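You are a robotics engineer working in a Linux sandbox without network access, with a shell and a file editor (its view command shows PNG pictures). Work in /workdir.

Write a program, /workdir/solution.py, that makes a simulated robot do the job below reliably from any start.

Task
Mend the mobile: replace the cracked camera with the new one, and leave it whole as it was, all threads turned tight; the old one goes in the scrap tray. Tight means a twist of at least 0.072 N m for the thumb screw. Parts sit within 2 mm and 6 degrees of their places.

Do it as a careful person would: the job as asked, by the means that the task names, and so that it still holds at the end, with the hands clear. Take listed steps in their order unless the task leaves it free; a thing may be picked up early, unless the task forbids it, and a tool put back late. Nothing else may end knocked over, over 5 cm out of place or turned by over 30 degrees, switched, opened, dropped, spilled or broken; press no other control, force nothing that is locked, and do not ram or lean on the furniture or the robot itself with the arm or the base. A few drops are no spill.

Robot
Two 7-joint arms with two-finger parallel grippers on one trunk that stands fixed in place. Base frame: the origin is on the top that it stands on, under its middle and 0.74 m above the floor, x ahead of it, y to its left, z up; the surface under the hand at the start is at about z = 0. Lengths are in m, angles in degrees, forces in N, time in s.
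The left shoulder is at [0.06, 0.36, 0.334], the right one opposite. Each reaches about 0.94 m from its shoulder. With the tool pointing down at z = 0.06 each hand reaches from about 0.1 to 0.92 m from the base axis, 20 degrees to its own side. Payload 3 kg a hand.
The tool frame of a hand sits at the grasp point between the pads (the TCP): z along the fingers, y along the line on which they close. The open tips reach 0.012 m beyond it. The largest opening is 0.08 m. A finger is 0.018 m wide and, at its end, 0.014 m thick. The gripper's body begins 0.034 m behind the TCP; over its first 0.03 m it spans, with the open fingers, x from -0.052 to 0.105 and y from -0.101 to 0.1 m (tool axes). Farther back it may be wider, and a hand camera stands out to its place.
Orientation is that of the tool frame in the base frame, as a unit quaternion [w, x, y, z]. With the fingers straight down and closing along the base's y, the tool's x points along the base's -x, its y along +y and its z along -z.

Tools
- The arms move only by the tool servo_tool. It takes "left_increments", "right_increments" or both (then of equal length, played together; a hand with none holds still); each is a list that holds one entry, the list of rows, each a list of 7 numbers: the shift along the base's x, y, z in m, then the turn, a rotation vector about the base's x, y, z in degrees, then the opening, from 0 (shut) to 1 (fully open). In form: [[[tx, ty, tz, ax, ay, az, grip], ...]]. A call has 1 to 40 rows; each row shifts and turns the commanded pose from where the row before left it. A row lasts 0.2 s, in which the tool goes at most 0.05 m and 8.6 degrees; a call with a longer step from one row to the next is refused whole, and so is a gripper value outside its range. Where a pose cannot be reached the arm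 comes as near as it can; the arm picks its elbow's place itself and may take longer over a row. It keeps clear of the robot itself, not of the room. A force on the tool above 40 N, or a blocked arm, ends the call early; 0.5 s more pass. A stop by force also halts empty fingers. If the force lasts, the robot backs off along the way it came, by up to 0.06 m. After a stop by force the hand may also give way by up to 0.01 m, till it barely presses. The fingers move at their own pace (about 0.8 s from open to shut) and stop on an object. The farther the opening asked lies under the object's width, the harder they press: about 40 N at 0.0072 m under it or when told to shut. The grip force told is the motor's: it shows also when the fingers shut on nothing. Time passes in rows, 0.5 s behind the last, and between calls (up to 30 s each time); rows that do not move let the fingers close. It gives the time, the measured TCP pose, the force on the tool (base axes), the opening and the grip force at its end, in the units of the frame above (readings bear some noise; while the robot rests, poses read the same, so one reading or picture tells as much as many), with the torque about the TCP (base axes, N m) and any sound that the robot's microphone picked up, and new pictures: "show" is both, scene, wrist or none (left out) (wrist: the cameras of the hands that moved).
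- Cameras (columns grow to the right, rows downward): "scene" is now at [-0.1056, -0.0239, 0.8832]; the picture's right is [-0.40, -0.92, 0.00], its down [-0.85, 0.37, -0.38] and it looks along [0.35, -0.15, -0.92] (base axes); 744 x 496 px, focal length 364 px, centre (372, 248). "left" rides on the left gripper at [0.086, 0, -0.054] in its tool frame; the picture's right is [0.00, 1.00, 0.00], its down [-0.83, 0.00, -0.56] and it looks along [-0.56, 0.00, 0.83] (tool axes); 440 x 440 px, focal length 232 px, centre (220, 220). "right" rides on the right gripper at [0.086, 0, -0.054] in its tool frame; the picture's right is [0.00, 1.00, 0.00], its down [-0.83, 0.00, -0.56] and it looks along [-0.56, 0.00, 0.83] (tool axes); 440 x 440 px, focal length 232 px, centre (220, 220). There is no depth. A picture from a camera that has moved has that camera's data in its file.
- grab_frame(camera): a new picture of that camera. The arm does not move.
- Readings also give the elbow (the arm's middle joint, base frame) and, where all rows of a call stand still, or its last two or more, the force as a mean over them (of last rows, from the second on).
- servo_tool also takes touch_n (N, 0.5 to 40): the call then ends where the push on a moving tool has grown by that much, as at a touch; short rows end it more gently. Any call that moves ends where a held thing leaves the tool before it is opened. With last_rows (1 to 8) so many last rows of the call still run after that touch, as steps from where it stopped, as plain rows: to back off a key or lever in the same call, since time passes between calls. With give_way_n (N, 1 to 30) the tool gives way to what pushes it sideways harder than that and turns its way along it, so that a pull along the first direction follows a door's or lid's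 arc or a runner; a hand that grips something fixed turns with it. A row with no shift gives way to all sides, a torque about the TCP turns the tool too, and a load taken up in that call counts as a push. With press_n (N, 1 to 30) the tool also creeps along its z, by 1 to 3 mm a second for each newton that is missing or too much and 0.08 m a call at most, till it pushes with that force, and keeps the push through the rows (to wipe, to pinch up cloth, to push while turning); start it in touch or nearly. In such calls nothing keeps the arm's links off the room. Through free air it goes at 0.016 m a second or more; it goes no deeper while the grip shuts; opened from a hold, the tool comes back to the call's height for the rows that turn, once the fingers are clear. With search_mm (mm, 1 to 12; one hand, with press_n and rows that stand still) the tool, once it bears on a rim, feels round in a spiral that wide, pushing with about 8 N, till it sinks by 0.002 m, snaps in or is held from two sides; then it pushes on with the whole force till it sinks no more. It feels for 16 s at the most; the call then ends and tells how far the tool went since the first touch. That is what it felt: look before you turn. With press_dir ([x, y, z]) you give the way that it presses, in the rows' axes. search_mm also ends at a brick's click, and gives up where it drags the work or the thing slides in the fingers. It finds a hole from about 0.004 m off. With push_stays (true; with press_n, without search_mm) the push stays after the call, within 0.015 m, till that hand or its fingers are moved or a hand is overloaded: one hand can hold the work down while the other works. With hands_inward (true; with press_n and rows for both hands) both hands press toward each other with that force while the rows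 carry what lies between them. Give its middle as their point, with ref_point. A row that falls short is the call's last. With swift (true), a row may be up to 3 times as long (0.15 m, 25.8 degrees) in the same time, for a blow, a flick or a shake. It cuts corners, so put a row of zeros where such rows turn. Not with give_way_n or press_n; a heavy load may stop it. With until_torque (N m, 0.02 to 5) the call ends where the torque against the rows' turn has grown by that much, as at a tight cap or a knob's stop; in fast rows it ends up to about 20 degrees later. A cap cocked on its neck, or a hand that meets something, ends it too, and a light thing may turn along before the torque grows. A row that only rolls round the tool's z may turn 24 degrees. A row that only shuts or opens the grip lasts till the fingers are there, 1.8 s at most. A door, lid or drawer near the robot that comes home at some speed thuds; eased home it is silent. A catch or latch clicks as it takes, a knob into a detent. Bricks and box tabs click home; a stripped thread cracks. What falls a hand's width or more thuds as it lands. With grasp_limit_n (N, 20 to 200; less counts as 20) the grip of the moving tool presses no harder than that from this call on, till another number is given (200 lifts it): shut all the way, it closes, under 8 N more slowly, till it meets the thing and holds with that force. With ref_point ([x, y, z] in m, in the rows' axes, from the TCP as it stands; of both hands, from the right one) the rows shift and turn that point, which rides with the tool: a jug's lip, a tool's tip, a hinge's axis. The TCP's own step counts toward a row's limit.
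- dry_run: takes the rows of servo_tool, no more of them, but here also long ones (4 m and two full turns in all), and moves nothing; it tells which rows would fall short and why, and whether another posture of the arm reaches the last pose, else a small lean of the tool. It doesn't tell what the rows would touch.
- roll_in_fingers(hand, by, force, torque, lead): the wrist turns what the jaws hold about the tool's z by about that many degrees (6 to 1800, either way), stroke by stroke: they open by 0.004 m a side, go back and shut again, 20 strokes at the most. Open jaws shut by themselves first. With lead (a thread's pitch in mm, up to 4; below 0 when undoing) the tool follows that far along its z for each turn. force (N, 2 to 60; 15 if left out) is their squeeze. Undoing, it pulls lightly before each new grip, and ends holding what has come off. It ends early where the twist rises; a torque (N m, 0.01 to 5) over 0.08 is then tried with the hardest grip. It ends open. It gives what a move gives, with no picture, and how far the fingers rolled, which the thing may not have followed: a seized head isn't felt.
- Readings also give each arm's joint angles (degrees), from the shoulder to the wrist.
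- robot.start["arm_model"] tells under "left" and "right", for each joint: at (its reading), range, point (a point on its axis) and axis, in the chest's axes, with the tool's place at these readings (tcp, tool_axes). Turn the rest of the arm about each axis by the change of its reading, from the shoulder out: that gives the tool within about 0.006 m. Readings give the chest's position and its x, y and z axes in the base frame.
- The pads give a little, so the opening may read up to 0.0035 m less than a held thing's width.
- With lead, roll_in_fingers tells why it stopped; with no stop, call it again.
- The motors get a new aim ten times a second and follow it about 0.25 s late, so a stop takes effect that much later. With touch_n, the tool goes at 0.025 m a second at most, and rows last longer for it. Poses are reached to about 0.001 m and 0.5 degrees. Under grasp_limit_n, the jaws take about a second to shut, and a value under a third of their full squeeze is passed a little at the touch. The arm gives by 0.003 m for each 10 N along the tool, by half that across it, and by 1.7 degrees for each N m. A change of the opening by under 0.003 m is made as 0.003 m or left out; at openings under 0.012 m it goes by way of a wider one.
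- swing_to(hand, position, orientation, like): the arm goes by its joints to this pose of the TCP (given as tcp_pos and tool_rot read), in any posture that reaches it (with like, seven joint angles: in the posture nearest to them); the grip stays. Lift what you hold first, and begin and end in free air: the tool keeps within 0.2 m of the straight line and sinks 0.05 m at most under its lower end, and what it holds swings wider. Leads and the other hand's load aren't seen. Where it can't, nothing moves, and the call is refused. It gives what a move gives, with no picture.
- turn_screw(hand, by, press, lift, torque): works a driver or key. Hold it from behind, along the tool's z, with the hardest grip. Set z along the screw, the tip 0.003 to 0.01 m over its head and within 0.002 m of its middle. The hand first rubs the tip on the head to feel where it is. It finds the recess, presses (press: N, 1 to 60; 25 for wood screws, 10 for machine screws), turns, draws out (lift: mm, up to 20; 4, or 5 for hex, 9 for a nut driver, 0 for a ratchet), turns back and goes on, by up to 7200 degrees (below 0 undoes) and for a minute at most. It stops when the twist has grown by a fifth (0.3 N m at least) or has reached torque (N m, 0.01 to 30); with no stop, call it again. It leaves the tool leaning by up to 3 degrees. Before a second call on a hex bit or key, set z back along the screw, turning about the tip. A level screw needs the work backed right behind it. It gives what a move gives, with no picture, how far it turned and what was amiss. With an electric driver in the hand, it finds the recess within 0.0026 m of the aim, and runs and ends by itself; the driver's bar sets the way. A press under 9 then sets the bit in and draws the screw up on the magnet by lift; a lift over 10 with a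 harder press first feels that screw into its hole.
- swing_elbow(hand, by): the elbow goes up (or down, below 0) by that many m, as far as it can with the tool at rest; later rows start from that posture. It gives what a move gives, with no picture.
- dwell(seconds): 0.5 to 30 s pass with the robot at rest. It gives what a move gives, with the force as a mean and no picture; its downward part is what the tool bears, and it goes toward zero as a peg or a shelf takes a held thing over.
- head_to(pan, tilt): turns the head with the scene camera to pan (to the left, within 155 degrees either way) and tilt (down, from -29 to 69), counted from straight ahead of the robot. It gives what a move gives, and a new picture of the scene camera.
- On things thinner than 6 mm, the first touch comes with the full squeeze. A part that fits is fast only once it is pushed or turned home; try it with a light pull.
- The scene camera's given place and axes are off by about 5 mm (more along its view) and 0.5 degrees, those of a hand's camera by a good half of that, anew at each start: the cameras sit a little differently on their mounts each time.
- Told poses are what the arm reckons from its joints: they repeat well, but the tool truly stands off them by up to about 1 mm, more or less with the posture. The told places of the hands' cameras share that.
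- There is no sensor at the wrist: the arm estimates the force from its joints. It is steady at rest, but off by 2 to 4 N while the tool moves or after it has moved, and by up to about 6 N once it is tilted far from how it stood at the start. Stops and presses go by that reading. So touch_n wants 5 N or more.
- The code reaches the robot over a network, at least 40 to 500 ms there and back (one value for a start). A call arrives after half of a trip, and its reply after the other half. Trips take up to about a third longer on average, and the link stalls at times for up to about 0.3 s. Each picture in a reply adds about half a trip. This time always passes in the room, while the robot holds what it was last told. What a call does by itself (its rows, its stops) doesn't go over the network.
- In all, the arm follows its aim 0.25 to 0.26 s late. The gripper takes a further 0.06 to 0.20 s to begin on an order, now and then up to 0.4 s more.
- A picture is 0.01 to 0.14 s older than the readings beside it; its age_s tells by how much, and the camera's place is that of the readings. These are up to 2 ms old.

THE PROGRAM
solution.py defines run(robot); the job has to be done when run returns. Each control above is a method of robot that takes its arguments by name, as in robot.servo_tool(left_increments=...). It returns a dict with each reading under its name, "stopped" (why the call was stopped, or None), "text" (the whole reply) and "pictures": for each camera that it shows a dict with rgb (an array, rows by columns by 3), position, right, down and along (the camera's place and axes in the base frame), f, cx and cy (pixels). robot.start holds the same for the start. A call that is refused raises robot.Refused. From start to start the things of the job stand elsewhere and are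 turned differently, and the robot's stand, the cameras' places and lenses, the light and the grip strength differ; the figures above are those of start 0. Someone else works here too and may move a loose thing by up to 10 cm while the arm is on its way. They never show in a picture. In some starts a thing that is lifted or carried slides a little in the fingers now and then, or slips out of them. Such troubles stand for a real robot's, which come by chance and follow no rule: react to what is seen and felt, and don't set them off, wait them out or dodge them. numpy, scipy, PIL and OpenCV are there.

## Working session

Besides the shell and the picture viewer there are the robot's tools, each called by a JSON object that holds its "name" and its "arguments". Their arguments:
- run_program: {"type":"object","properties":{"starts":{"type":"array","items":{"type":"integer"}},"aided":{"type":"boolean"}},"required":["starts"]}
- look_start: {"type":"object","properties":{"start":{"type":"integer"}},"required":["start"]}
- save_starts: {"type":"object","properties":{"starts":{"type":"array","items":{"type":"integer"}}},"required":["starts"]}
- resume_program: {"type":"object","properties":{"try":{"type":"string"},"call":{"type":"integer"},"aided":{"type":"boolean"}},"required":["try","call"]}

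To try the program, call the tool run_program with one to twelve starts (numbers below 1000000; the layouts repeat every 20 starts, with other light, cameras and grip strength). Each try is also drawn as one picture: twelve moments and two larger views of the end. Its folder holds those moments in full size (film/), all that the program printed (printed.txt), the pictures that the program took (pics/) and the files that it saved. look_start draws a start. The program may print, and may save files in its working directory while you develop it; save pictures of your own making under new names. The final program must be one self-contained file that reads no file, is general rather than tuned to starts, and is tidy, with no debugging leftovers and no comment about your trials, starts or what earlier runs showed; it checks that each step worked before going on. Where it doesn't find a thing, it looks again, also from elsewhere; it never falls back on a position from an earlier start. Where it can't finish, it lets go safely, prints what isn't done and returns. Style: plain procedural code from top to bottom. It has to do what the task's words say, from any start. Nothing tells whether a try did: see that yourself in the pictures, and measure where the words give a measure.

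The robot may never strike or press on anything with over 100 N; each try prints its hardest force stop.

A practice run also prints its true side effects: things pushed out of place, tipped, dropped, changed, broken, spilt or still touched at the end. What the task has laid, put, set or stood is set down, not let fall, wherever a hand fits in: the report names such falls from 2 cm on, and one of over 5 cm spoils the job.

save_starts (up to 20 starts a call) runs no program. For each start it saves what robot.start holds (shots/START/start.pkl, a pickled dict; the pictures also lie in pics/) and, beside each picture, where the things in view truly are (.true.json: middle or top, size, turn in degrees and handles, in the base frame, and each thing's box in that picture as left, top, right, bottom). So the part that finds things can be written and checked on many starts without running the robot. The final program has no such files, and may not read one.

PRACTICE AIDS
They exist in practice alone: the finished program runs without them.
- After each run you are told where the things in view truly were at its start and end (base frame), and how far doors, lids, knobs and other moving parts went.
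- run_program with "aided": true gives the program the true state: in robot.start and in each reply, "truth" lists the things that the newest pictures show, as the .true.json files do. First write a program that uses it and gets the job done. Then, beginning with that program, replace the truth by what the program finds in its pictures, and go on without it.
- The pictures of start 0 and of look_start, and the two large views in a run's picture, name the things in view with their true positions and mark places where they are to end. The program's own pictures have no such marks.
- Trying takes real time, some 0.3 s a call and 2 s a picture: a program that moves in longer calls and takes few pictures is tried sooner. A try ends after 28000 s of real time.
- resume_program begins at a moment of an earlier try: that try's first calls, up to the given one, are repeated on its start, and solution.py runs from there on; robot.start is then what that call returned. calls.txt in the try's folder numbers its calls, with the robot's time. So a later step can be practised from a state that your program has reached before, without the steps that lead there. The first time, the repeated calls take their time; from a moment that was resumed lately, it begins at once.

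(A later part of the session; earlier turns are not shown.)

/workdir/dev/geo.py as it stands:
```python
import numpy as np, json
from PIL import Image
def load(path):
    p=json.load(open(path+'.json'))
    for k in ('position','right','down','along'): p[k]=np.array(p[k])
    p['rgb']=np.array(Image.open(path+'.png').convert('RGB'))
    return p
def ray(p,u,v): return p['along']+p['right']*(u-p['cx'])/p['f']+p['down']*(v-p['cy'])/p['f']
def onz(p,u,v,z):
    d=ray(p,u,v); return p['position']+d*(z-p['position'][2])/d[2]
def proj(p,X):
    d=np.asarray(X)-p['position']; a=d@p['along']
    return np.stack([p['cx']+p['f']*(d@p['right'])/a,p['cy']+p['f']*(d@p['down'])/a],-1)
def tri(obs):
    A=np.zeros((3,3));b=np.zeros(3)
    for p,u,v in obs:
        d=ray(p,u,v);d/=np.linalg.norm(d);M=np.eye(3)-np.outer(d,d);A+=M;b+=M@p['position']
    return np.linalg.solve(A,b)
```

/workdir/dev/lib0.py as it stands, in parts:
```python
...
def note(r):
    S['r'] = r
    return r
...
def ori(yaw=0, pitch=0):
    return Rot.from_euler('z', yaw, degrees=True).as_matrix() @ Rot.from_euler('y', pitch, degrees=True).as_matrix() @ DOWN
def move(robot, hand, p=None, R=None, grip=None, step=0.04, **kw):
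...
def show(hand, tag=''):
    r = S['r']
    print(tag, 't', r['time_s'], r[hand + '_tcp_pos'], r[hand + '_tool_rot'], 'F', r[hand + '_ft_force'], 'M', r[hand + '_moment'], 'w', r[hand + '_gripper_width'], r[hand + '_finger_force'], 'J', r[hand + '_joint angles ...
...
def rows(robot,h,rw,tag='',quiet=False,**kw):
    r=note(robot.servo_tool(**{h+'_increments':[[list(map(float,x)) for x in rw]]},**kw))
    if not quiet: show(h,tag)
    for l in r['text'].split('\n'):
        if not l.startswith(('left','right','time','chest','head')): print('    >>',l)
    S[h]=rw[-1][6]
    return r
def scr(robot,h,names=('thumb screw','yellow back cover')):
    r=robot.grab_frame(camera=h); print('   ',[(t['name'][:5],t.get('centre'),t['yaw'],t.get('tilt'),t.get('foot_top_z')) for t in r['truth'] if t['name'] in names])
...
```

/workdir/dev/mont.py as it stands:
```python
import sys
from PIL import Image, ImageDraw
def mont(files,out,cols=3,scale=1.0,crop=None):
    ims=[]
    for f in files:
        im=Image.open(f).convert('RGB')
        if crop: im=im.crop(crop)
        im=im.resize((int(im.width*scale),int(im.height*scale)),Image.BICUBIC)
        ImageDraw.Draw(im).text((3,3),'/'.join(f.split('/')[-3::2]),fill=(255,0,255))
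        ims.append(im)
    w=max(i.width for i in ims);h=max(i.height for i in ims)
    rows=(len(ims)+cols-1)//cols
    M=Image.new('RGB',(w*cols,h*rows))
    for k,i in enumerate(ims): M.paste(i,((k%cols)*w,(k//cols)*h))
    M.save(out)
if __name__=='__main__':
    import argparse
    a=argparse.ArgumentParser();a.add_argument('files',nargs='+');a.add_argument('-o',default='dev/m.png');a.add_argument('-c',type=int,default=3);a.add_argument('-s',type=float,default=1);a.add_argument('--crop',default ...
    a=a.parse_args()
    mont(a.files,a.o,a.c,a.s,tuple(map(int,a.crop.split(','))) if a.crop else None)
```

{"name": "run_program", "arguments": {"starts": [0], "aided": true}}

```text
start 0: the program ran to its end; ended at 147 s after 113 calls; force stops 0; side effects: none; picture: runs/005_start0/film.png
truly, at the start (base frame, m): new camera middle [0.192, 0.036, 0.013], turned -38.0 degrees; yellow back cover middle [0.295, -0.02, 0.023], turned -90.0 degrees; thumb screw middle [0.295, 0.036, 0.032], turned -90.0 degrees; thumb screw middle [0.295, -0.075, 0.032], turned -90.0 degrees; scrap top [0.253, -0.256, 0.01], turned 31.0 degrees; rugged mobile leaflet middle [0.58, -0.008, 0.133], turned -90.0 degrees; scrap tray middle [0.253, -0.256, 0.017], turned 31.0 degrees; teal work mat middle [0.31, -0.02, 0.008], turned -90.0 degrees; rugged mobile middle [0.295, -0.02, 0.018], turned -90.0 degrees
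truly, at the end (base frame, m): new camera middle [0.192, 0.036, 0.013], turned -38.0 degrees; yellow back cover middle [0.295, -0.02, 0.023], turned -91.0 degrees; thumb screw middle [0.296, 0.035, 0.032], turned -95.0 degrees; scrap top [0.253, -0.256, 0.01], turned 31.0 degrees; rugged mobile middle [0.295, -0.02, 0.018], turned -91.0 degrees; teal work mat middle [0.31, -0.02, 0.008], turned -90.0 degrees; rugged mobile leaflet middle [0.58, -0.008, 0.133], turned -90.0 degrees; scrap tray middle [0.253, -0.256, 0.017], turned 31.0 degrees
 0.4] M [0.08, 0.07, 0.17] w 0.0143 22.3 J [28.2, 23.9, 25.6, 142.0, -31.8, 18.8, 67.5] None
   twist [0.18, 0.17, 0.17, 0.18] [0.17, 0.15, 0.16, 0.16] 0.015
    [('yello', [0.295, -0.02, 0.023], -91.0, 0, [0.015, 0.032]), ('thumb', [0.296, 0.035, 0.032], -84.0, 0, [0.024, 0.041]), ('thumb', [0.294, -0.076, 0.032], -91.0, 0, [0.024, 0.041])]
tighten 30 t 72.7 [0.2955, 0.036, 0.0456] [-0.001, -0.131, 0.991, 0.001] F [-0.9, 0.6, -0.2] M [-0.1, 0.04, 0.12] w 0.014 27.2 J [28.0, 24.0, 25.8, 141.8, -32.1, 19.1, 67.5] None
   twist [0.09, 0.1, 0.1, 0.1] [0.1, 0.09, 0.1, 0.09] 0.003
    [('yello', [0.295, -0.02, 0.023], -91.0, 0, [0.015, 0.032]), ('thumb', [0.296, 0.035, 0.032], -86.0, 0, [0.024, 0.041]), ('thumb', [0.294, -0.076, 0.032], -91.0, 0, [0.024, 0.041])]
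tighten 40 t 87.7 [0.2955, 0.0359, 0.0462] [0.002, -0.13, 0.992, 0.0] F [0.1, 1.0, -0.7] M [-0.09, -0.05, -0.01] w 0.0136 39.8 J [28.1, 23.8, 25.6, 142.0, -32.9, 19.0, 68.3] None
   twist [-0.03, -0.02, -0.02, -0.02] [0.01, 0.01, 0.02, 0.02] -0.038
    [('yello', [0.295, -0.02, 0.023], -91.0, 0, [0.015, 0.032]), ('thumb', [0.296, 0.035, 0.032], -93.0, 0, [0.024, 0.041]), ('thumb', [0.294, -0.076, 0.032], -91.0, 0, [0.024, 0.041])]
tighten 60 t 102.5 [0.295, 0.0359, 0.0465] [-0.001, -0.128, 0.992, 0.0] F [0.2, -0.1, 1.0] M [0.03, 0.08, 0.07] w 0.0136 39.8 J [29.0, 23.6, 25.0, 142.0, -31.1, 19.0, 67.2] None
   twist [0.06, 0.07, 0.07, 0.07] [0.06, 0.06, 0.07, 0.07] 0.003
    [('yello', [0.295, -0.02, 0.023], -91.0, 0, [0.015, 0.032]), ('thumb', [0.296, 0.035, 0.032], -94.0, 0, [0.024, 0.041]), ('thumb', [0.295, -0.076, 0.032], -91.0, 0, [0.024, 0.041])]
tighten 100 t 117.5 [0.2955, 0.036, 0.0461] [0.0, -0.128, 0.992, 0.002] F [0.4, 0.0, -1.2] M [-0.01, -0.02, 0.19] w 0.0136 39.8 J [28.7, 23.7, 25.2, 142.0, -31.6, 18.8, 67.4] None
   twist [0.13, 0.13, 0.14, 0.13] [0.14, 0.15, 0.15, 0.15] -0.015
    [('yello', [0.295, -0.02, 0.023], -91.0, 0, [0.015, 0.032]), ('thumb', [0.296, 0.035, 0.032], -94.0, 0, [0.024, 0.041]), ('thumb', [0.294, -0.076, 0.032], -91.0, 0, [0.024, 0.041])]
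tighten 200 t 132.8 [0.2962, 0.0354, 0.0461] [-0.002, 0.26, 0.965, 0.001] F [-0.5, -0.4, -0.3] M [0.14, 0.12, 0.08] w 0.0136 39.6 J [38.7, 22.0, 16.7, 142.8, -21.0, 17.1, 104.6] None
   twist [-0.02, -0.01, 0.01, 0.0] [-0.01, 0.0, 0.0, 0.01] -0.005
    [('yello', [0.295, -0.02, 0.023], -91.0, 0, [0.015, 0.032]), ('thumb', [0.296, 0.035, 0.032], -95.0, 0, [0.024, 0.041]), ('thumb', [0.294, -0.076, 0.032], -91.0, 0, [0.024, 0.041])]
```

```bash
cd /workdir; cat runs/005_start0/printed.txt | cut -c1-200; python3 dev/mont.py $(ls runs/005_start0/pics/*right.png | tail -n 4) -c 4 -s 3 --crop 160,250,280,370
```

```text
 t 1.7 [0.3594, -0.2002, 0.2495] [0.001, 0.0, 1.0, -0.001] F [1.2, -0.3, 0.2] M [0.2, 0.18, 0.27] w 0.0245 0.1 J [13.5, -32.0, 15.8, 162.0, 10.7, 49.4, 20.0] None
 t 4.0 [0.2943, 0.0362, 0.0702] [-0.001, 0.0, 1.0, -0.001] F [-0.5, -1.4, 1.0] M [0.22, 0.02, 0.01] w 0.0245 0.0 J [27.8, 19.3, 27.5, 143.3, -24.7, 21.4, 77.1] None
 t 5.4 [0.2954, 0.0359, 0.0456] [-0.001, -0.001, 1.0, 0.001] F [0.1, -1.1, 0.8] M [0.3, -0.07, -0.25] w 0.0245 0.1 J [31.0, 23.3, 23.2, 142.2, -29.2, 18.4, 80.3] None
loosen t 8.6 [0.2954, 0.0361, 0.0459] [0.001, -0.498, 0.867, 0.001] F [-0.1, -0.2, 0.4] M [0.03, 0.19, 0.15] w 0.0241 0.1 J [19.5, 26.2, 33.1, 141.0, -41.0, 21.5, 29.0] None
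    [('yello', [0.296, -0.021, 0.023], -90.0, 0, [0.015, 0.032]), ('thumb', [0.295, 0.035, 0.033], -49.0, 0, [0.024, 0.041]), ('thumb', [0.296, -0.076, 0.032], -90.0, 0, [0.024, 0.041])]
tighten 20 t 11.6 [0.2958, 0.0356, 0.0457] [0.0, 0.261, 0.965, 0.001] F [-0.2, 0.1, -0.2] M [-0.05, -0.1, -0.02] w 0.0143 20.3 J [38.0, 22.1, 17.2, 142.8, -22.1, 17.1, 105.6] None
   twist [-0.01, 0.0, 0.02, 0.01] [0.02, 0.01, 0.01, 0.0] -0.005
    [('yello', [0.295, -0.02, 0.023], -91.0, 0, [0.015, 0.032]), ('thumb', [0.296, 0.035, 0.032], -83.0, 0, [0.024, 0.041]), ('thumb', [0.294, -0.076, 0.032], -91.0, 0, [0.024, 0.041])]
tighten 20 t 27.3 [0.295, 0.0359, 0.0457] [0.002, -0.13, 0.992, 0.001] F [0.0, -1.0, -0.2] M [0.11, 0.02, 0.09] w 0.0143 19.7 J [29.1, 23.7, 24.7, 142.1, -32.0, 18.6, 67.7] None
   twist [0.08, 0.11, 0.11, 0.12] [0.11, 0.11, 0.12, 0.11] -0.007
    [('yello', [0.295, -0.02, 0.023], -91.0, 0, [0.015, 0.032]), ('thumb', [0.296, 0.035, 0.032], -83.0, 0, [0.024, 0.041]), ('thumb', [0.294, -0.076, 0.032], -91.0, 0, [0.024, 0.041])]
tighten 20 t 42.4 [0.2951, 0.0358, 0.0455] [-0.001, -0.129, 0.992, 0.003] F [-0.4, 2.0, -0.7] M [0.17, 0.03, -0.21] w 0.0143 18.4 J [28.3, 23.8, 25.4, 142.1, -31.7, 18.6, 67.2] None
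   twist [-0.18, -0.16, -0.16, -0.15] [-0.15, -0.14, -0.14, -0.14] -0.02
    [('yello', [0.295, -0.02, 0.023], -91.0, 0, [0.015, 0.032]), ('thumb', [0.296, 0.035, 0.032], -83.0, 0, [0.024, 0.041]), ('thumb', [0.294, -0.076, 0.032], -91.0, 0, [0.024, 0.041])]
tighten 25 t 57.6 [0.295, 0.0357, 0.0455] [-0.001, -0.127, 0.992, 0.002] F [-2.2, 2.3, 0.4] M [0.08, 0.07, 0.17] w 0.0143 22.3 J [28.2, 23.9, 25.6, 142.0, -31.8, 18.8, 67.5] None
   twist [0.18, 0.17, 0.17, 0.18] [0.17, 0.15, 0.16, 0.16] 0.015
    [('yello', [0.295, -0.02, 0.023], -91.0, 0, [0.015, 0.032]), ('thumb', [0.296, 0.035, 0.032], -84.0, 0, [0.024, 0.041]), ('thumb', [0.294, -0.076, 0.032], -91.0, 0, [0.024, 0.041])]
tighten 30 t 72.7 [0.2955, 0.036, 0.0456] [-0.001, -0.131, 0.991, 0.001] F [-0.9, 0.6, -0.2] M [-0.1, 0.04, 0.12] w 0.014 27.2 J [28.0, 24.0, 25.8, 141.8, -32.1, 19.1, 67.5] None
   twist [0.09, 0.1, 0.1, 0.1] [0.1, 0.09, 0.1, 0.09] 0.003
    [('yello', [0.295, -0.02, 0.023], -91.0, 0, [0.015, 0.032]), ('thumb', [0.296, 0.035, 0.032], -86.0, 0, [0.024, 0.041]), ('thumb', [0.294, -0.076, 0.032], -91.0, 0, [0.024, 0.041])]
tighten 40 t 87.7 [0.2955, 0.0359, 0.0462] [0.002, -0.13, 0.992, 0.0] F [0.1, 1.0, -0.7] M [-0.09, -0.05, -0.01] w 0.0136 39.8 J [28.1, 23.8, 25.6, 142.0, -32.9, 19.0, 68.3] None
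   twist [-0.03, -0.02, -0.02, -0.02] [0.01, 0.01, 0.02, 0.02] -0.038
    [('yello', [0.295, -0.02, 0.023], -91.0, 0, [0.015, 0.032]), ('thumb', [0.296, 0.035, 0.032], -93.0, 0, [0.024, 0.041]), ('thumb', [0.294, -0.076, 0.032], -91.0, 0, [0.024, 0.041])]
tighten 60 t 102.5 [0.295, 0.0359, 0.0465] [-0.001, -0.128, 0.992, 0.0] F [0.2, -0.1, 1.0] M [0.03, 0.08, 0.07] w 0.0136 39.8 J [29.0, 23.6, 25.0, 142.0, -31.1, 19.0, 67.2] None
   twist [0.06, 0.07, 0.07, 0.07] [0.06, 0.06, 0.07, 0.07] 0.003
    [('yello', [0.295, -0.02, 0.023], -91.0, 0, [0.015, 0.032]), ('thumb', [0.296, 0.035, 0.032], -94.0, 0, [0.024, 0.041]), ('thumb', [0.295, -0.076, 0.032], -91.0, 0, [0.024, 0.041])]
tighten 100 t 117.5 [0.2955, 0.036, 0.0461] [0.0, -0.128, 0.992, 0.002] F [0.4, 0.0, -1.2] M [-0.01, -0.02, 0.19] w 0.0136 39.8 J [28.7, 23.7, 25.2, 142.0, -31.6, 18.8, 67.4] None
   twist [0.13, 0.13, 0.14, 0.13] [0.14, 0.15, 0.15, 0.15] -0.015
    [('yello', [0.295, -0.02, 0.023], -91.0, 0, [0.015, 0.032]), ('thumb', [0.296, 0.035, 0.032], -94.0, 0, [0.024, 0.041]), ('thumb', [0.294, -0.076, 0.032], -91.0, 0, [0.024, 0.041])]
tighten 200 t 132.8 [0.2962, 0.0354, 0.0461] [-0.002, 0.26, 0.965, 0.001] F [-0.5, -0.4, -0.3] M [0.14, 0.12, 0.08] w 0.0136 39.6 J [38.7, 22.0, 16.7, 142.8, -21.0, 17.1, 104.6] None
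   twist [-0.02, -0.01, 0.01, 0.0] [-0.01, 0.0, 0.0, 0.01] -0.005
    [('yello', [0.295, -0.02, 0.023], -91.0, 0, [0.015, 0.032]), ('thumb', [0.296, 0.035, 0.032], -95.0, 0, [0.024, 0.041]), ('thumb', [0.294, -0.076, 0.032], -91.0, 0, [0.024, 0.041])]
```

View /workdir/dev/m.png

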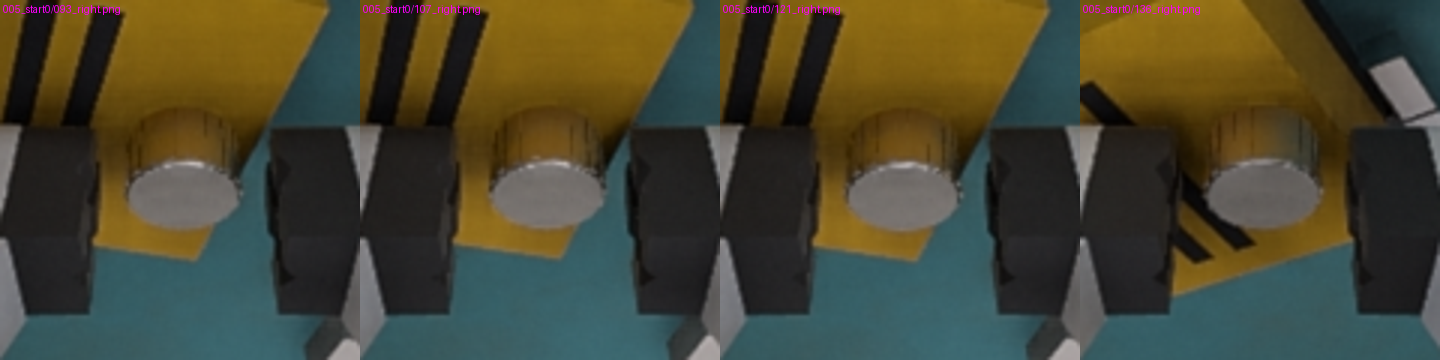

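```bash
cd /workdir; cat >> dev/lib0.py <<'EOF'
def extra(r):
    for l in r['text'].split('\n'):
        if not l.startswith(('left','right','time','chest','head')): print('    >>',l)
EOF
cat dev/lib0.py > solution.py; cat >> solution.py <<'EOF'
def run(robot):
    note(robot.start)
    h='right'
    move(robot,h,[0.36,-0.2,0.25],ori(),grip=0.3)
    r=move(robot,h,[0.295,0.036,0.07],ori(0))
    r=move(robot,h,[0.295,0.036,0.0455],ori(0),step=0.01)
    for tq,F in ((0.072,30),(0.1,15),(0.15,30)):
        move(robot,h,[0.295,0.036,0.0455],ori(0),grip=0.3)
        rows(robot,h,[[0,0,0,0,0,0,0.0]]+[[0,0,0,0,0,15,0.0]]*8+[[0,0,0,0,0,0,0.3]],'loosen',grasp_limit_n=200)
        scr(robot,h)
        r=note(robot.roll_in_fingers(hand=h,by=400,force=F,lead=0.7,torque=tq)); show(h,'roll %s %s'%(tq,F)); extra(r)
        scr(robot,h)
    move(robot,h,[0.295,0.036,0.0455],ori(0),grip=0.3)
    for tq in (0.06,0.09,0.12,0.16,0.2,0.3):
      for g in (0.0,0.3,0.0,0.3):
        move(robot,h,[0.295,0.036,0.0455],ori(60),grip=0.3)
        rows(robot,h,[[0,0,0,0,0,0,0.3]]+[[0,0,0,0,0,-3,0.3]]*2+[[0,0,0,0,0,0,g]],'pre',quiet=True,grasp_limit_n=200)
        rows(robot,h,[[0,0,0,0,0,-3,g]]*20,'until %s g %s'%(tq,g),until_torque=tq)
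        rows(robot,h,[[0,0,0,0,0,0,0.3]],quiet=True)
    scr(robot,h)
EOF
```

```text
(no output)
```

{"name": "run_program", "arguments": {"starts": [0], "aided": true}}

```text
start 0: the program ran to its end; ended at 264 s after 116 calls; force stops 0; side effects: none; picture: runs/006_start0/film.png
truly, at the start (base frame, m): new camera middle [0.192, 0.036, 0.013], turned -38.0 degrees; yellow back cover middle [0.295, -0.02, 0.023], turned -90.0 degrees; thumb screw middle [0.295, 0.036, 0.032], turned -90.0 degrees; thumb screw middle [0.295, -0.075, 0.032], turned -90.0 degrees; scrap top [0.253, -0.256, 0.01], turned 31.0 degrees; rugged mobile leaflet middle [0.58, -0.008, 0.133], turned -90.0 degrees; scrap tray middle [0.253, -0.256, 0.017], turned 31.0 degrees; teal work mat middle [0.31, -0.02, 0.008], turned -90.0 degrees; rugged mobile middle [0.295, -0.02, 0.018], turned -90.0 degrees
truly, at the end (base frame, m): new camera middle [0.192, 0.036, 0.013], turned -38.0 degrees; yellow back cover middle [0.295, -0.02, 0.023], turned -90.0 degrees; thumb screw middle [0.296, 0.036, 0.032], turned -97.0 degrees; scrap top [0.253, -0.256, 0.01], turned 31.0 degrees; rugged mobile middle [0.295, -0.02, 0.018], turned -90.0 degrees; teal work mat middle [0.31, -0.02, 0.008], turned -90.0 degrees; rugged mobile leaflet middle [0.58, -0.008, 0.133], turned -90.0 degrees; scrap tray middle [0.253, -0.256, 0.017], turned 31.0 degrees
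 1.1, -0.3] M [0.08, 0.1, 0.03] w 0.0136 39.9 J [49.2, 21.1, 8.2, 143.4, -10.8, 16.0, 73.2] None
 t 218.1 [0.2949, 0.0354, 0.0462] [0.003, -0.502, 0.865, -0.002] F [0.8, -0.6, -0.1] M [0.29, -0.03, -0.13] w 0.0238 0.1 J [35.1, 22.5, 19.7, 142.7, -26.6, 17.6, 18.6] None
until 0.2 g 0.3 t 221.3 [0.2946, 0.0359, 0.0457] [0.003, -0.398, 0.917, -0.002] F [-0.3, 0.0, 0.2] M [0.1, -0.15, 0.06] w 0.0238 0.1 J [38.1, 22.2, 17.3, 142.8, -23.4, 17.2, 29.7] stopped in row 3 (right hand): the torque grew by the amount asked; the commanded pose is now the measured one
    >> stopped in row 3 (right hand): the torque grew by the amount asked; the commanded pose is now the measured one
 t 223.4 [0.2949, 0.0359, 0.0458] [0.0, -0.5, 0.866, 0.001] F [-0.2, 0.2, 0.4] M [0.16, 0.05, 0.01] w 0.0238 0.1 J [34.5, 22.7, 20.3, 142.6, -25.7, 17.6, 17.9] None
until 0.3 g 0.0 t 230.7 [0.2951, 0.0365, 0.0457] [0.001, 0.052, 0.999, 0.0] F [0.4, 0.5, 0.4] M [-0.02, 0.09, -0.02] w 0.0136 40.2 J [49.9, 21.1, 7.6, 143.3, -10.2, 16.0, 72.7] None
 t 234.4 [0.2952, 0.0352, 0.0451] [0.0, -0.501, 0.866, -0.001] F [1.0, 0.3, -0.6] M [-0.05, 0.32, -0.07] w 0.0238 0.1 J [35.3, 22.7, 19.6, 142.5, -25.5, 17.7, 17.7] None
until 0.3 g 0.3 t 241.9 [0.2955, 0.0351, 0.0455] [-0.003, 0.053, 0.999, 0.003] F [-0.1, -1.3, -0.1] M [0.16, -0.1, -0.06] w 0.0238 0.1 J [49.6, 21.1, 7.8, 143.6, -8.9, 15.6, 71.6] None
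 t 245.4 [0.2951, 0.0361, 0.0455] [0.004, -0.501, 0.866, -0.002] F [1.5, -0.5, -0.9] M [0.19, 0.14, 0.03] w 0.0238 0.0 J [36.2, 22.5, 18.7, 142.6, -25.5, 17.3, 18.1] None
until 0.3 g 0.0 t 251.6 [0.2948, 0.036, 0.0454] [0.001, -0.177, 0.984, 0.0] F [0.9, -0.3, 0.0] M [0.07, 0.2, -0.04] w 0.0136 39.9 J [44.8, 21.4, 11.7, 143.2, -15.7, 16.3, 50.5] stopped in row 12 (right hand): the torque grew by the amount asked; the commanded pose is now the measured one
    >> stopped in row 12 (right hand): the torque grew by the amount asked; the commanded pose is now the measured one
 t 254.5 [0.2952, 0.0363, 0.0459] [0.003, -0.501, 0.865, -0.001] F [0.1, -0.3, -0.5] M [0.32, -0.12, 0.12] w 0.0238 0.0 J [36.3, 22.4, 18.7, 142.6, -25.2, 17.4, 17.7] None
until 0.3 g 0.3 t 262.1 [0.2949, 0.0359, 0.0451] [0.003, 0.055, 0.998, -0.001] F [0.1, 0.1, -1.2] M [0.05, 0.0, -0.11] w 0.0238 0.0 J [51.6, 21.0, 6.2, 143.4, -9.4, 15.8, 72.7] None
    [('yello', [0.295, -0.02, 0.023], -90.0, 0, [0.015, 0.032]), ('thumb', [0.296, 0.036, 0.032], -97.0, 0, [0.024, 0.041]), ('thumb', [0.295, -0.075, 0.032], -90.0, 0, [0.024, 0.041])]
```

```bash
cd /workdir; grep -v '^ t ' runs/006_start0/printed.txt | cut -c1-200 | sed 's/J \[[^]]*\]//'
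```

```text
loosen t 9.5 [0.2955, 0.0355, 0.0455] [0.002, 0.866, -0.5, -0.002] F [-0.2, -0.1, 0.0] M [0.16, -0.07, 0.04] w 0.0241 0.0  None
    [('yello', [0.296, -0.021, 0.023], -90.0, 0, [0.015, 0.032]), ('thumb', [0.295, 0.035, 0.033], 17.0, 0, [0.024, 0.041]), ('thumb', [0.296, -0.076, 0.032], -90.0, 0, [0.024, 0.041])]
roll 0.072 30 t 24.8 [0.2958, 0.0345, 0.0458] [-0.001, -0.69, 0.724, 0.001] F [0.5, -0.3, -0.5] M [0.19, 0.02, 0.23] w 0.0241 0.1  the twist at the wrist r
    >> fingers rolled: 87.0
    >> strokes: 3
    >> stopped: the twist at the wrist rose to the torque asked for
    [('yello', [0.296, -0.021, 0.023], -90.0, 0, [0.015, 0.032]), ('thumb', [0.296, 0.035, 0.032], -78.0, 0, [0.024, 0.041]), ('thumb', [0.296, -0.076, 0.032], -90.0, 0, [0.024, 0.041])]
loosen t 31.4 [0.2941, 0.0357, 0.0458] [0.002, 0.867, -0.499, 0.002] F [1.1, -0.3, -1.3] M [0.15, 0.1, -0.12] w 0.0241 0.0  None
    [('yello', [0.295, -0.02, 0.023], -89.0, 0, [0.015, 0.032]), ('thumb', [0.294, 0.036, 0.033], 42.0, 0, [0.024, 0.041]), ('thumb', [0.296, -0.075, 0.032], -89.0, 0, [0.024, 0.041])]
roll 0.1 15 t 47.7 [0.2959, 0.0359, 0.0457] [-0.001, -0.35, 0.937, 0.002] F [-1.2, -0.4, 0.0] M [0.16, -0.05, 0.09] w 0.0241 0.0  the twist at the wrist r
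    >> fingers rolled: 124.0
    >> strokes: 3
    >> stopped: the twist at the wrist rose to the torque asked for
    [('yello', [0.296, -0.02, 0.023], -90.0, 0, [0.015, 0.032]), ('thumb', [0.296, 0.035, 0.032], -80.0, 0, [0.024, 0.041]), ('thumb', [0.296, -0.076, 0.032], -90.0, 0, [0.024, 0.041])]
loosen t 53.2 [0.2944, 0.036, 0.0455] [-0.001, 0.866, -0.501, 0.0] F [1.0, -0.6, -0.6] M [0.39, 0.14, 0.07] w 0.0241 0.1  None
    [('yello', [0.294, -0.019, 0.023], -90.0, 0, [0.015, 0.032]), ('thumb', [0.294, 0.036, 0.033], 39.0, 0, [0.024, 0.041]), ('thumb', [0.295, -0.075, 0.032], -90.0, 0, [0.024, 0.041])]
roll 0.15 30 t 72.5 [0.2947, 0.0354, 0.0456] [-0.001, -0.085, 0.996, 0.0] F [-0.6, 0.1, 0.2] M [-0.09, -0.05, 0.06] w 0.0238 0.1  the twist at the wrist r
    >> fingers rolled: 145.0
    >> strokes: 3
    >> stopped: the twist at the wrist rose to the torque asked for
    [('yello', [0.295, -0.02, 0.023], -91.0, 0, [0.015, 0.032]), ('thumb', [0.296, 0.035, 0.032], -86.0, 0, [0.024, 0.041]), ('thumb', [0.295, -0.076, 0.032], -91.0, 0, [0.024, 0.041])]
until 0.06 g 0.0 t 79.7 [0.2946, 0.0364, 0.0454] [0.003, -0.452, 0.892, 0.002] F [-0.1, -0.8, 0.0] M [0.06, 0.05, -0.05] w 0.0136 39.9  stopped in row 2 (
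    >> stopped in row 2 (right hand): the torque grew by the amount asked; the commanded pose is now the measured one
until 0.06 g 0.3 t 88.1 [0.2951, 0.0355, 0.046] [-0.002, 0.053, 0.999, 0.0] F [-0.2, -0.7, -0.4] M [0.17, -0.14, -0.09] w 0.0234 0.0  None
until 0.06 g 0.0 t 94.7 [0.2952, 0.0368, 0.0462] [0.0, -0.453, 0.891, -0.001] F [0.1, -1.5, -0.4] M [0.22, 0.08, 0.01] w 0.0136 39.7  stopped in row 2 (ri
    >> stopped in row 2 (right hand): the torque grew by the amount asked; the commanded pose is now the measured one
until 0.06 g 0.3 t 99.6 [0.2956, 0.0356, 0.0459] [-0.001, -0.43, 0.903, 0.0] F [-0.7, 0.8, 0.5] M [0.11, 0.1, 0.11] w 0.0234 0.0  stopped in row 3 (right 
    >> stopped in row 3 (right hand): the torque grew by the amount asked; the commanded pose is now the measured one
until 0.09 g 0.0 t 105.0 [0.2947, 0.0358, 0.0456] [0.0, -0.447, 0.895, -0.001] F [-0.2, -0.2, 0.8] M [0.18, -0.03, -0.04] w 0.0136 39.9  stopped in row 2 
    >> stopped in row 2 (right hand): the torque grew by the amount asked; the commanded pose is now the measured one
until 0.09 g 0.3 t 110.5 [0.2953, 0.0364, 0.0456] [-0.001, -0.356, 0.934, 0.001] F [0.1, -1.0, -0.9] M [0.22, 0.12, 0.03] w 0.0234 0.1  stopped in row 6 (
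    >> stopped in row 6 (right hand): the torque grew by the amount asked; the commanded pose is now the measured one
until 0.09 g 0.0 t 116.3 [0.2944, 0.0363, 0.0462] [-0.001, -0.444, 0.896, -0.001] F [-1.4, 0.0, -1.5] M [0.09, 0.04, -0.08] w 0.0136 39.7  stopped in row 
    >> stopped in row 2 (right hand): the torque grew by the amount asked; the commanded pose is now the measured one
until 0.09 g 0.3 t 125.1 [0.295, 0.0357, 0.0457] [0.0, 0.051, 0.999, -0.001] F [1.3, 0.0, -0.8] M [0.05, 0.2, 0.05] w 0.0234 0.1  None
until 0.12 g 0.0 t 132.1 [0.2955, 0.036, 0.0454] [0.0, -0.438, 0.899, -0.001] F [1.2, 0.9, 0.3] M [0.14, 0.3, 0.08] w 0.0136 40.0  stopped in row 2 (right
    >> stopped in row 2 (right hand): the torque grew by the amount asked; the commanded pose is now the measured one
until 0.12 g 0.3 t 139.6 [0.2958, 0.0359, 0.045] [-0.002, -0.153, 0.988, 0.001] F [0.4, 0.3, -1.2] M [0.14, 0.0, 0.23] w 0.0234 0.0  stopped in row 14 (ri
    >> stopped in row 14 (right hand): the torque grew by the amount asked; the commanded pose is now the measured one
until 0.12 g 0.0 t 145.7 [0.2952, 0.0364, 0.0463] [-0.001, -0.443, 0.896, 0.0] F [0.9, 1.4, 0.0] M [0.11, 0.26, -0.06] w 0.014 40.2  stopped in row 2 (rig
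    >> stopped in row 2 (right hand): the torque grew by the amount asked; the commanded pose is now the measured one
until 0.12 g 0.3 t 154.5 [0.2952, 0.0357, 0.0451] [0.0, 0.052, 0.999, 0.0] F [0.2, -0.5, -1.0] M [0.08, 0.3, -0.01] w 0.0241 0.0  None
until 0.16 g 0.0 t 161.4 [0.2956, 0.0362, 0.0454] [0.001, -0.444, 0.896, 0.0] F [-0.4, -0.3, -0.8] M [-0.29, -0.01, -0.03] w 0.014 40.3  stopped in row 2 
    >> stopped in row 2 (right hand): the torque grew by the amount asked; the commanded pose is now the measured one
until 0.16 g 0.3 t 170.1 [0.295, 0.0357, 0.0454] [-0.001, 0.054, 0.999, 0.004] F [-0.6, 0.3, -0.8] M [0.14, -0.11, 0.11] w 0.0241 0.1  None
until 0.16 g 0.0 t 176.8 [0.2956, 0.0364, 0.0458] [0.002, -0.447, 0.895, -0.001] F [1.0, 0.4, 0.0] M [0.15, 0.28, -0.17] w 0.014 40.2  stopped in row 2 (r
    >> stopped in row 2 (right hand): the torque grew by the amount asked; the commanded pose is now the measured one
until 0.16 g 0.3 t 185.6 [0.2952, 0.0357, 0.0456] [-0.001, 0.052, 0.999, 0.002] F [1.7, -1.4, -0.4] M [0.13, 0.41, -0.06] w 0.0241 0.0  None
until 0.2 g 0.0 t 194.4 [0.2953, 0.0361, 0.0455] [0.001, -0.253, 0.968, 0.0] F [0.3, -1.4, -0.2] M [0.08, 0.21, 0.22] w 0.014 39.5  stopped in row 10 (rig
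    >> stopped in row 10 (right hand): the torque grew by the amount asked; the commanded pose is now the measured one
until 0.2 g 0.3 t 203.8 [0.2947, 0.036, 0.0455] [-0.001, 0.051, 0.999, 0.002] F [0.6, 0.9, -1.4] M [0.01, 0.05, 0.01] w 0.0241 0.1  None
until 0.2 g 0.0 t 214.4 [0.2944, 0.0363, 0.0459] [0.0, 0.051, 0.999, 0.0] F [1.4, 1.1, -0.3] M [0.08, 0.1, 0.03] w 0.0136 39.9  None
until 0.2 g 0.3 t 221.3 [0.2946, 0.0359, 0.0457] [0.003, -0.398, 0.917, -0.002] F [-0.3, 0.0, 0.2] M [0.1, -0.15, 0.06] w 0.0238 0.1  stopped in row 3 (ri
    >> stopped in row 3 (right hand): the torque grew by the amount asked; the commanded pose is now the measured one
until 0.3 g 0.0 t 230.7 [0.2951, 0.0365, 0.0457] [0.001, 0.052, 0.999, 0.0] F [0.4, 0.5, 0.4] M [-0.02, 0.09, -0.02] w 0.0136 40.2  None
until 0.3 g 0.3 t 241.9 [0.2955, 0.0351, 0.0455] [-0.003, 0.053, 0.999, 0.003] F [-0.1, -1.3, -0.1] M [0.16, -0.1, -0.06] w 0.0238 0.1  None
until 0.3 g 0.0 t 251.6 [0.2948, 0.036, 0.0454] [0.001, -0.177, 0.984, 0.0] F [0.9, -0.3, 0.0] M [0.07, 0.2, -0.04] w 0.0136 39.9  stopped in row 12 (righ
    >> stopped in row 12 (right hand): the torque grew by the amount asked; the commanded pose is now the measured one
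until 0.3 g 0.3 t 262.1 [0.2949, 0.0359, 0.0451] [0.003, 0.055, 0.998, -0.001] F [0.1, 0.1, -1.2] M [0.05, 0.0, -0.11] w 0.0238 0.0  None
    [('yello', [0.295, -0.02, 0.023], -90.0, 0, [0.015, 0.032]), ('thumb', [0.296, 0.036, 0.032], -97.0, 0, [0.024, 0.041]), ('thumb', [0.295, -0.075, 0.032], -90.0, 0, [0.024, 0.041])]
```

```bash
cd /workdir; python3 - <<'EOF'
import sys; sys.path.insert(0,'dev')
from geo import *
p=load('runs/003_start0/pics/002_right'); print(onz(p,70+241/1.6,180+141/1.6,0.0408))
p=load('runs/002_start0/pics/011_right'); print(onz(p,170+188/3.571,220+238/3.571,0.0408))
p=load('runs/002_start0/pics/012_right'); print(onz(p,185+230/6.25,185+262/6.25,0.019))
EOF
cat >> dev/lib0.py <<'EOF'
def undo(robot,h,xy,n,z=0.0455):
    move(robot,h,[*xy,0.075],ori(-45),grip=0.3)
    move(robot,h,[*xy,z],ori(-45),step=0.01)
    for k in range(n):
        rw=[[0,0,0,0,0,0,0.0]]+[[0,0,0.0007/16,0,0,22.5,0.0]]*8+[[0,0,0,0,0,0,0.3]]+[[0,0,0,0,0,-22.5,0.3]]*8
        rows(robot,h,rw,'stroke %d'%k,grasp_limit_n=200 if k==0 else 20)
        if k>=9: scr(robot,h,('thumb screw',))
EOF
cat dev/lib0.py > solution.py; cat >> solution.py <<'EOF'
def run(robot):
    note(robot.start)
    h='right'
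    move(robot,h,[0.36,-0.2,0.25],ori(),grip=0.3)
    undo(robot,h,(0.295,0.0355),17)
    rows(robot,h,[[0,0,0,0,0,0,0.0]]+[[0,0,0.002,0,0,0,0]]*3,'lift')
    scr(robot,h)
    rows(robot,h,[[0,0,0.004,0,0,0,0]]*5,'lift')
    scr(robot,h)
    move(robot,h,[0.295,0.0355,0.075],ori(0),show='wrist')
    move(robot,h,[0.395,0.15,0.075],ori(0),show='wrist')
    move(robot,h,[0.395,0.15,0.042],ori(0),show='wrist')
    scr(robot,h)
EOF
```

```text
[0.29732685 0.03607652 0.0408    ]
[ 0.29894291 -0.07392137  0.0408    ]
[0.19378271 0.03680183 0.019     ]
```

{"name": "run_program", "arguments": {"starts": [0], "aided": true}}

```text
start 0: the program ran to its end; ended at 107 s after 36 calls; force stops 0; side effects: rp screw0 is still touched; picture: runs/007_start0/film.png
truly, at the start (base frame, m): new camera middle [0.192, 0.036, 0.013], turned -38.0 degrees; yellow back cover middle [0.295, -0.02, 0.023], turned -90.0 degrees; thumb screw middle [0.295, 0.036, 0.032], turned -90.0 degrees; thumb screw middle [0.295, -0.075, 0.032], turned -90.0 degrees; scrap top [0.253, -0.256, 0.01], turned 31.0 degrees; rugged mobile leaflet middle [0.58, -0.008, 0.133], turned -90.0 degrees; scrap tray middle [0.253, -0.256, 0.017], turned 31.0 degrees; teal work mat middle [0.31, -0.02, 0.008], turned -90.0 degrees; rugged mobile middle [0.295, -0.02, 0.018], turned -90.0 degrees
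truly, at the end (base frame, m): new camera middle [0.192, 0.036, 0.013], turned -38.0 degrees; yellow back cover middle [0.295, -0.021, 0.023], turned -90.0 degrees; thumb screw middle [0.395, 0.149, 0.034], turned 83.0 degrees; thumb screw middle [0.295, -0.076, 0.032], turned -90.0 degrees; scrap top [0.253, -0.256, 0.01], turned 31.0 degrees; teal work mat middle [0.31, -0.02, 0.008], turned -90.0 degrees; rugged mobile middle [0.295, -0.021, 0.018], turned -90.0 degrees; rugged mobile leaflet middle [0.58, -0.008, 0.133], turned -90.0 degrees; scrap tray middle [0.253, -0.256, 0.017], turned 31.0 degrees
0.2 J [57.9, 20.9, 1.2, 143.7, -1.4, 15.3, 105.7] None
    [('thumb', [0.295, 0.035, 0.037], -131.0, 0, [0.028, 0.045]), ('thumb', [0.296, -0.076, 0.032], -90.0, 0, [0.024, 0.041])]
stroke 14 t 84.7 [0.2954, 0.0353, 0.0449] [-0.001, 0.386, 0.923, 0.002] F [-0.1, -0.2, -0.7] M [-0.02, 0.11, 0.04] w 0.0245 0.1 J [57.0, 20.9, 1.8, 143.7, -2.0, 15.2, 106.1] None
    [('thumb', [0.296, 0.035, 0.037], 45.0, 0, [0.028, 0.045]), ('thumb', [0.296, -0.076, 0.032], -90.0, 0, [0.024, 0.041])]
stroke 15 t 90.3 [0.2948, 0.0353, 0.0451] [-0.003, 0.388, 0.922, 0.002] F [-0.7, 0.5, -0.5] M [0.14, -0.01, 0.0] w 0.0245 0.1 J [57.8, 20.8, 1.3, 143.7, -0.3, 15.3, 104.9] None
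    [('thumb', [0.295, 0.035, 0.037], -142.0, 0, [0.028, 0.045]), ('thumb', [0.295, -0.076, 0.032], -90.0, 0, [0.024, 0.041])]
stroke 16 t 95.8 [0.2953, 0.0353, 0.0455] [-0.002, 0.387, 0.922, 0.003] F [-0.3, -0.3, -1.6] M [0.1, 0.05, -0.07] w 0.0241 0.1 J [57.3, 20.8, 1.6, 143.8, -0.8, 15.2, 105.1] None
    [('thumb', [0.295, 0.035, 0.037], 38.0, 0, [0.028, 0.045]), ('thumb', [0.295, -0.076, 0.032], -90.0, 0, [0.024, 0.041])]
lift t 98.9 [0.2954, 0.0353, 0.0516] [-0.003, 0.383, 0.924, 0.003] F [0.2, 0.0, -1.9] M [-0.01, 0.03, 0.01] w 0.0143 19.3 J [57.2, 19.7, 1.7, 144.0, -1.0, 16.0, 104.7] None
    [('yello', [0.295, -0.021, 0.023], -90.0, 0, [0.015, 0.032]), ('thumb', [0.295, 0.035, 0.043], 38.0, 0, [0.034, 0.051]), ('thumb', [0.295, -0.076, 0.032], -90.0, 0, [0.024, 0.041])]
lift t 101.0 [0.2952, 0.0352, 0.0707] [-0.002, 0.383, 0.924, 0.003] F [0.4, -0.3, -1.9] M [0.04, 0.07, 0.07] w 0.0143 19.5 J [57.1, 16.4, 1.9, 144.6, -0.7, 18.7, 104.6] None
    [('yello', [0.295, -0.021, 0.023], -90.0, 0, [0.015, 0.032]), ('thumb', [0.295, 0.035, 0.062], 38.0, 0, [0.053, 0.071]), ('thumb', [0.295, -0.076, 0.032], -90.0, 0, [0.024, 0.041])]
 t 103.4 [0.2954, 0.0357, 0.0752] [0.003, 0.001, 1.0, -0.002] F [0.6, -0.4, -0.4] M [0.14, 0.07, -0.03] w 0.0143 19.2 J [48.6, 16.0, 9.3, 144.4, -8.4, 20.0, 65.6] None
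 t 105.1 [0.3947, 0.1502, 0.0751] [-0.003, 0.002, 1.0, 0.001] F [0.4, -1.4, -1.4] M [0.06, -0.14, 0.0] w 0.0143 19.2 J [48.0, 33.1, 8.6, 113.4, -7.9, 34.2, 62.0] None
 t 106.2 [0.3949, 0.1502, 0.0425] [0.003, -0.003, 1.0, -0.001] F [0.7, -1.5, 0.4] M [0.35, 0.11, 0.18] w 0.0143 19.2 J [49.0, 37.1, 7.5, 112.4, -9.3, 30.9, 62.6] None
    [('yello', [0.295, -0.021, 0.023], -90.0, 0, [0.015, 0.032]), ('thumb', [0.395, 0.149, 0.034], 83.0, 1, [0.025, 0.042]), ('thumb', [0.295, -0.076, 0.032], -90.0, 0, [0.024, 0.041])]
```

```bash
cd /workdir; cat runs/007_start0/printed.txt | cut -c1-200 | sed 's/J \[[^]]*\]//' | tail -n 32; python3 dev/mont.py $(ls runs/007_start0/pics/*right.png | tail -n 9) -c 3 -s 2.5 --crop 120,230,320,370; tail -n 2 runs/007_start0/calls.txt
```

```text
stroke 1 t 15.6 [0.2952, 0.0357, 0.0455] [-0.003, 0.385, 0.923, 0.003] F [0.2, -0.5, -0.7] M [0.22, 0.11, 0.22] w 0.0241 0.0  None
stroke 2 t 20.7 [0.2951, 0.0356, 0.0457] [0.0, 0.388, 0.922, 0.001] F [-0.9, 0.4, -0.8] M [-0.13, -0.05, 0.0] w 0.0241 0.1  None
stroke 3 t 25.9 [0.2948, 0.0357, 0.0453] [-0.003, 0.386, 0.922, 0.002] F [0.9, 0.5, -0.6] M [0.07, 0.21, -0.1] w 0.0241 0.2  None
stroke 4 t 31.1 [0.2953, 0.035, 0.045] [-0.003, 0.388, 0.922, 0.0] F [0.0, -0.1, -0.3] M [0.27, 0.0, 0.03] w 0.0241 0.0  None
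stroke 5 t 36.2 [0.295, 0.0357, 0.0447] [-0.003, 0.387, 0.922, 0.002] F [1.0, 0.0, -0.9] M [-0.01, 0.22, 0.02] w 0.0241 0.1  None
stroke 6 t 41.4 [0.2948, 0.0353, 0.045] [-0.001, 0.386, 0.923, 0.0] F [0.3, 0.0, -0.2] M [0.13, 0.17, 0.06] w 0.0241 0.1  None
stroke 7 t 46.5 [0.2955, 0.0355, 0.0457] [-0.001, 0.387, 0.922, 0.002] F [0.9, -0.2, -1.4] M [0.18, 0.26, 0.08] w 0.0241 0.0  None
stroke 8 t 51.5 [0.2953, 0.0357, 0.0459] [-0.002, 0.388, 0.922, 0.004] F [1.0, 0.4, 0.6] M [-0.07, 0.22, -0.13] w 0.0241 0.1  None
stroke 9 t 56.7 [0.2954, 0.0355, 0.0457] [0.0, 0.386, 0.923, 0.0] F [0.0, 0.1, -0.4] M [0.16, 0.0, 0.04] w 0.0241 0.2  None
    [('thumb', [0.295, 0.035, 0.036], -124.0, 0, [0.027, 0.044]), ('thumb', [0.296, -0.076, 0.032], -90.0, 0, [0.024, 0.041])]
stroke 10 t 62.2 [0.2955, 0.0355, 0.0454] [0.0, 0.388, 0.922, 0.0] F [-0.5, 0.1, 0.0] M [-0.02, -0.04, 0.05] w 0.0241 0.1  None
    [('thumb', [0.296, 0.035, 0.036], 54.0, 0, [0.028, 0.045]), ('thumb', [0.296, -0.076, 0.032], -90.0, 0, [0.024, 0.041])]
stroke 11 t 68.0 [0.2953, 0.0356, 0.0456] [0.0, 0.387, 0.922, 0.001] F [1.3, -0.1, -0.6] M [-0.14, 0.14, -0.06] w 0.0245 0.1  None
    [('thumb', [0.295, 0.035, 0.037], -125.0, 0, [0.028, 0.045]), ('thumb', [0.296, -0.076, 0.032], -90.0, 0, [0.024, 0.041])]
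stroke 12 t 73.7 [0.2949, 0.0355, 0.0453] [-0.001, 0.386, 0.923, 0.002] F [1.5, 0.0, -2.0] M [0.05, 0.18, 0.05] w 0.0245 0.1  None
    [('thumb', [0.296, 0.035, 0.037], 51.0, 0, [0.028, 0.045]), ('thumb', [0.296, -0.076, 0.032], -90.0, 0, [0.024, 0.041])]
stroke 13 t 79.2 [0.2949, 0.0358, 0.0452] [0.0, 0.386, 0.923, 0.001] F [0.4, 0.7, -0.1] M [-0.04, 0.16, 0.02] w 0.0241 0.2  None
    [('thumb', [0.295, 0.035, 0.037], -131.0, 0, [0.028, 0.045]), ('thumb', [0.296, -0.076, 0.032], -90.0, 0, [0.024, 0.041])]
stroke 14 t 84.7 [0.2954, 0.0353, 0.0449] [-0.001, 0.386, 0.923, 0.002] F [-0.1, -0.2, -0.7] M [-0.02, 0.11, 0.04] w 0.0245 0.1  None
    [('thumb', [0.296, 0.035, 0.037], 45.0, 0, [0.028, 0.045]), ('thumb', [0.296, -0.076, 0.032], -90.0, 0, [0.024, 0.041])]
stroke 15 t 90.3 [0.2948, 0.0353, 0.0451] [-0.003, 0.388, 0.922, 0.002] F [-0.7, 0.5, -0.5] M [0.14, -0.01, 0.0] w 0.0245 0.1  None
    [('thumb', [0.295, 0.035, 0.037], -142.0, 0, [0.028, 0.045]), ('thumb', [0.295, -0.076, 0.032], -90.0, 0, [0.024, 0.041])]
stroke 16 t 95.8 [0.2953, 0.0353, 0.0455] [-0.002, 0.387, 0.922, 0.003] F [-0.3, -0.3, -1.6] M [0.1, 0.05, -0.07] w 0.0241 0.1  None
    [('thumb', [0.295, 0.035, 0.037], 38.0, 0, [0.028, 0.045]), ('thumb', [0.295, -0.076, 0.032], -90.0, 0, [0.024, 0.041])]
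lift t 98.9 [0.2954, 0.0353, 0.0516] [-0.003, 0.383, 0.924, 0.003] F [0.2, 0.0, -1.9] M [-0.01, 0.03, 0.01] w 0.0143 19.3  None
    [('yello', [0.295, -0.021, 0.023], -90.0, 0, [0.015, 0.032]), ('thumb', [0.295, 0.035, 0.043], 38.0, 0, [0.034, 0.051]), ('thumb', [0.295, -0.076, 0.032], -90.0, 0, [0.024, 0.041])]
lift t 101.0 [0.2952, 0.0352, 0.0707] [-0.002, 0.383, 0.924, 0.003] F [0.4, -0.3, -1.9] M [0.04, 0.07, 0.07] w 0.0143 19.5  None
    [('yello', [0.295, -0.021, 0.023], -90.0, 0, [0.015, 0.032]), ('thumb', [0.295, 0.035, 0.062], 38.0, 0, [0.053, 0.071]), ('thumb', [0.295, -0.076, 0.032], -90.0, 0, [0.024, 0.041])]
 t 103.4 [0.2954, 0.0357, 0.0752] [0.003, 0.001, 1.0, -0.002] F [0.6, -0.4, -0.4] M [0.14, 0.07, -0.03] w 0.0143 19.2  None
 t 105.1 [0.3947, 0.1502, 0.0751] [-0.003, 0.002, 1.0, 0.001] F [0.4, -1.4, -1.4] M [0.06, -0.14, 0.0] w 0.0143 19.2  None
 t 106.2 [0.3949, 0.1502, 0.0425] [0.003, -0.003, 1.0, -0.001] F [0.7, -1.5, 0.4] M [0.35, 0.11, 0.18] w 0.0143 19.2  None
    [('yello', [0.295, -0.021, 0.023], -90.0, 0, [0.015, 0.032]), ('thumb', [0.395, 0.149, 0.034], 83.0, 1, [0.025, 0.042]), ('thumb', [0.295, -0.076, 0.032], -90.0, 0, [0.024, 0.041])]
35 106.2 s servo_tool
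36 106.6 s grab_frame
```

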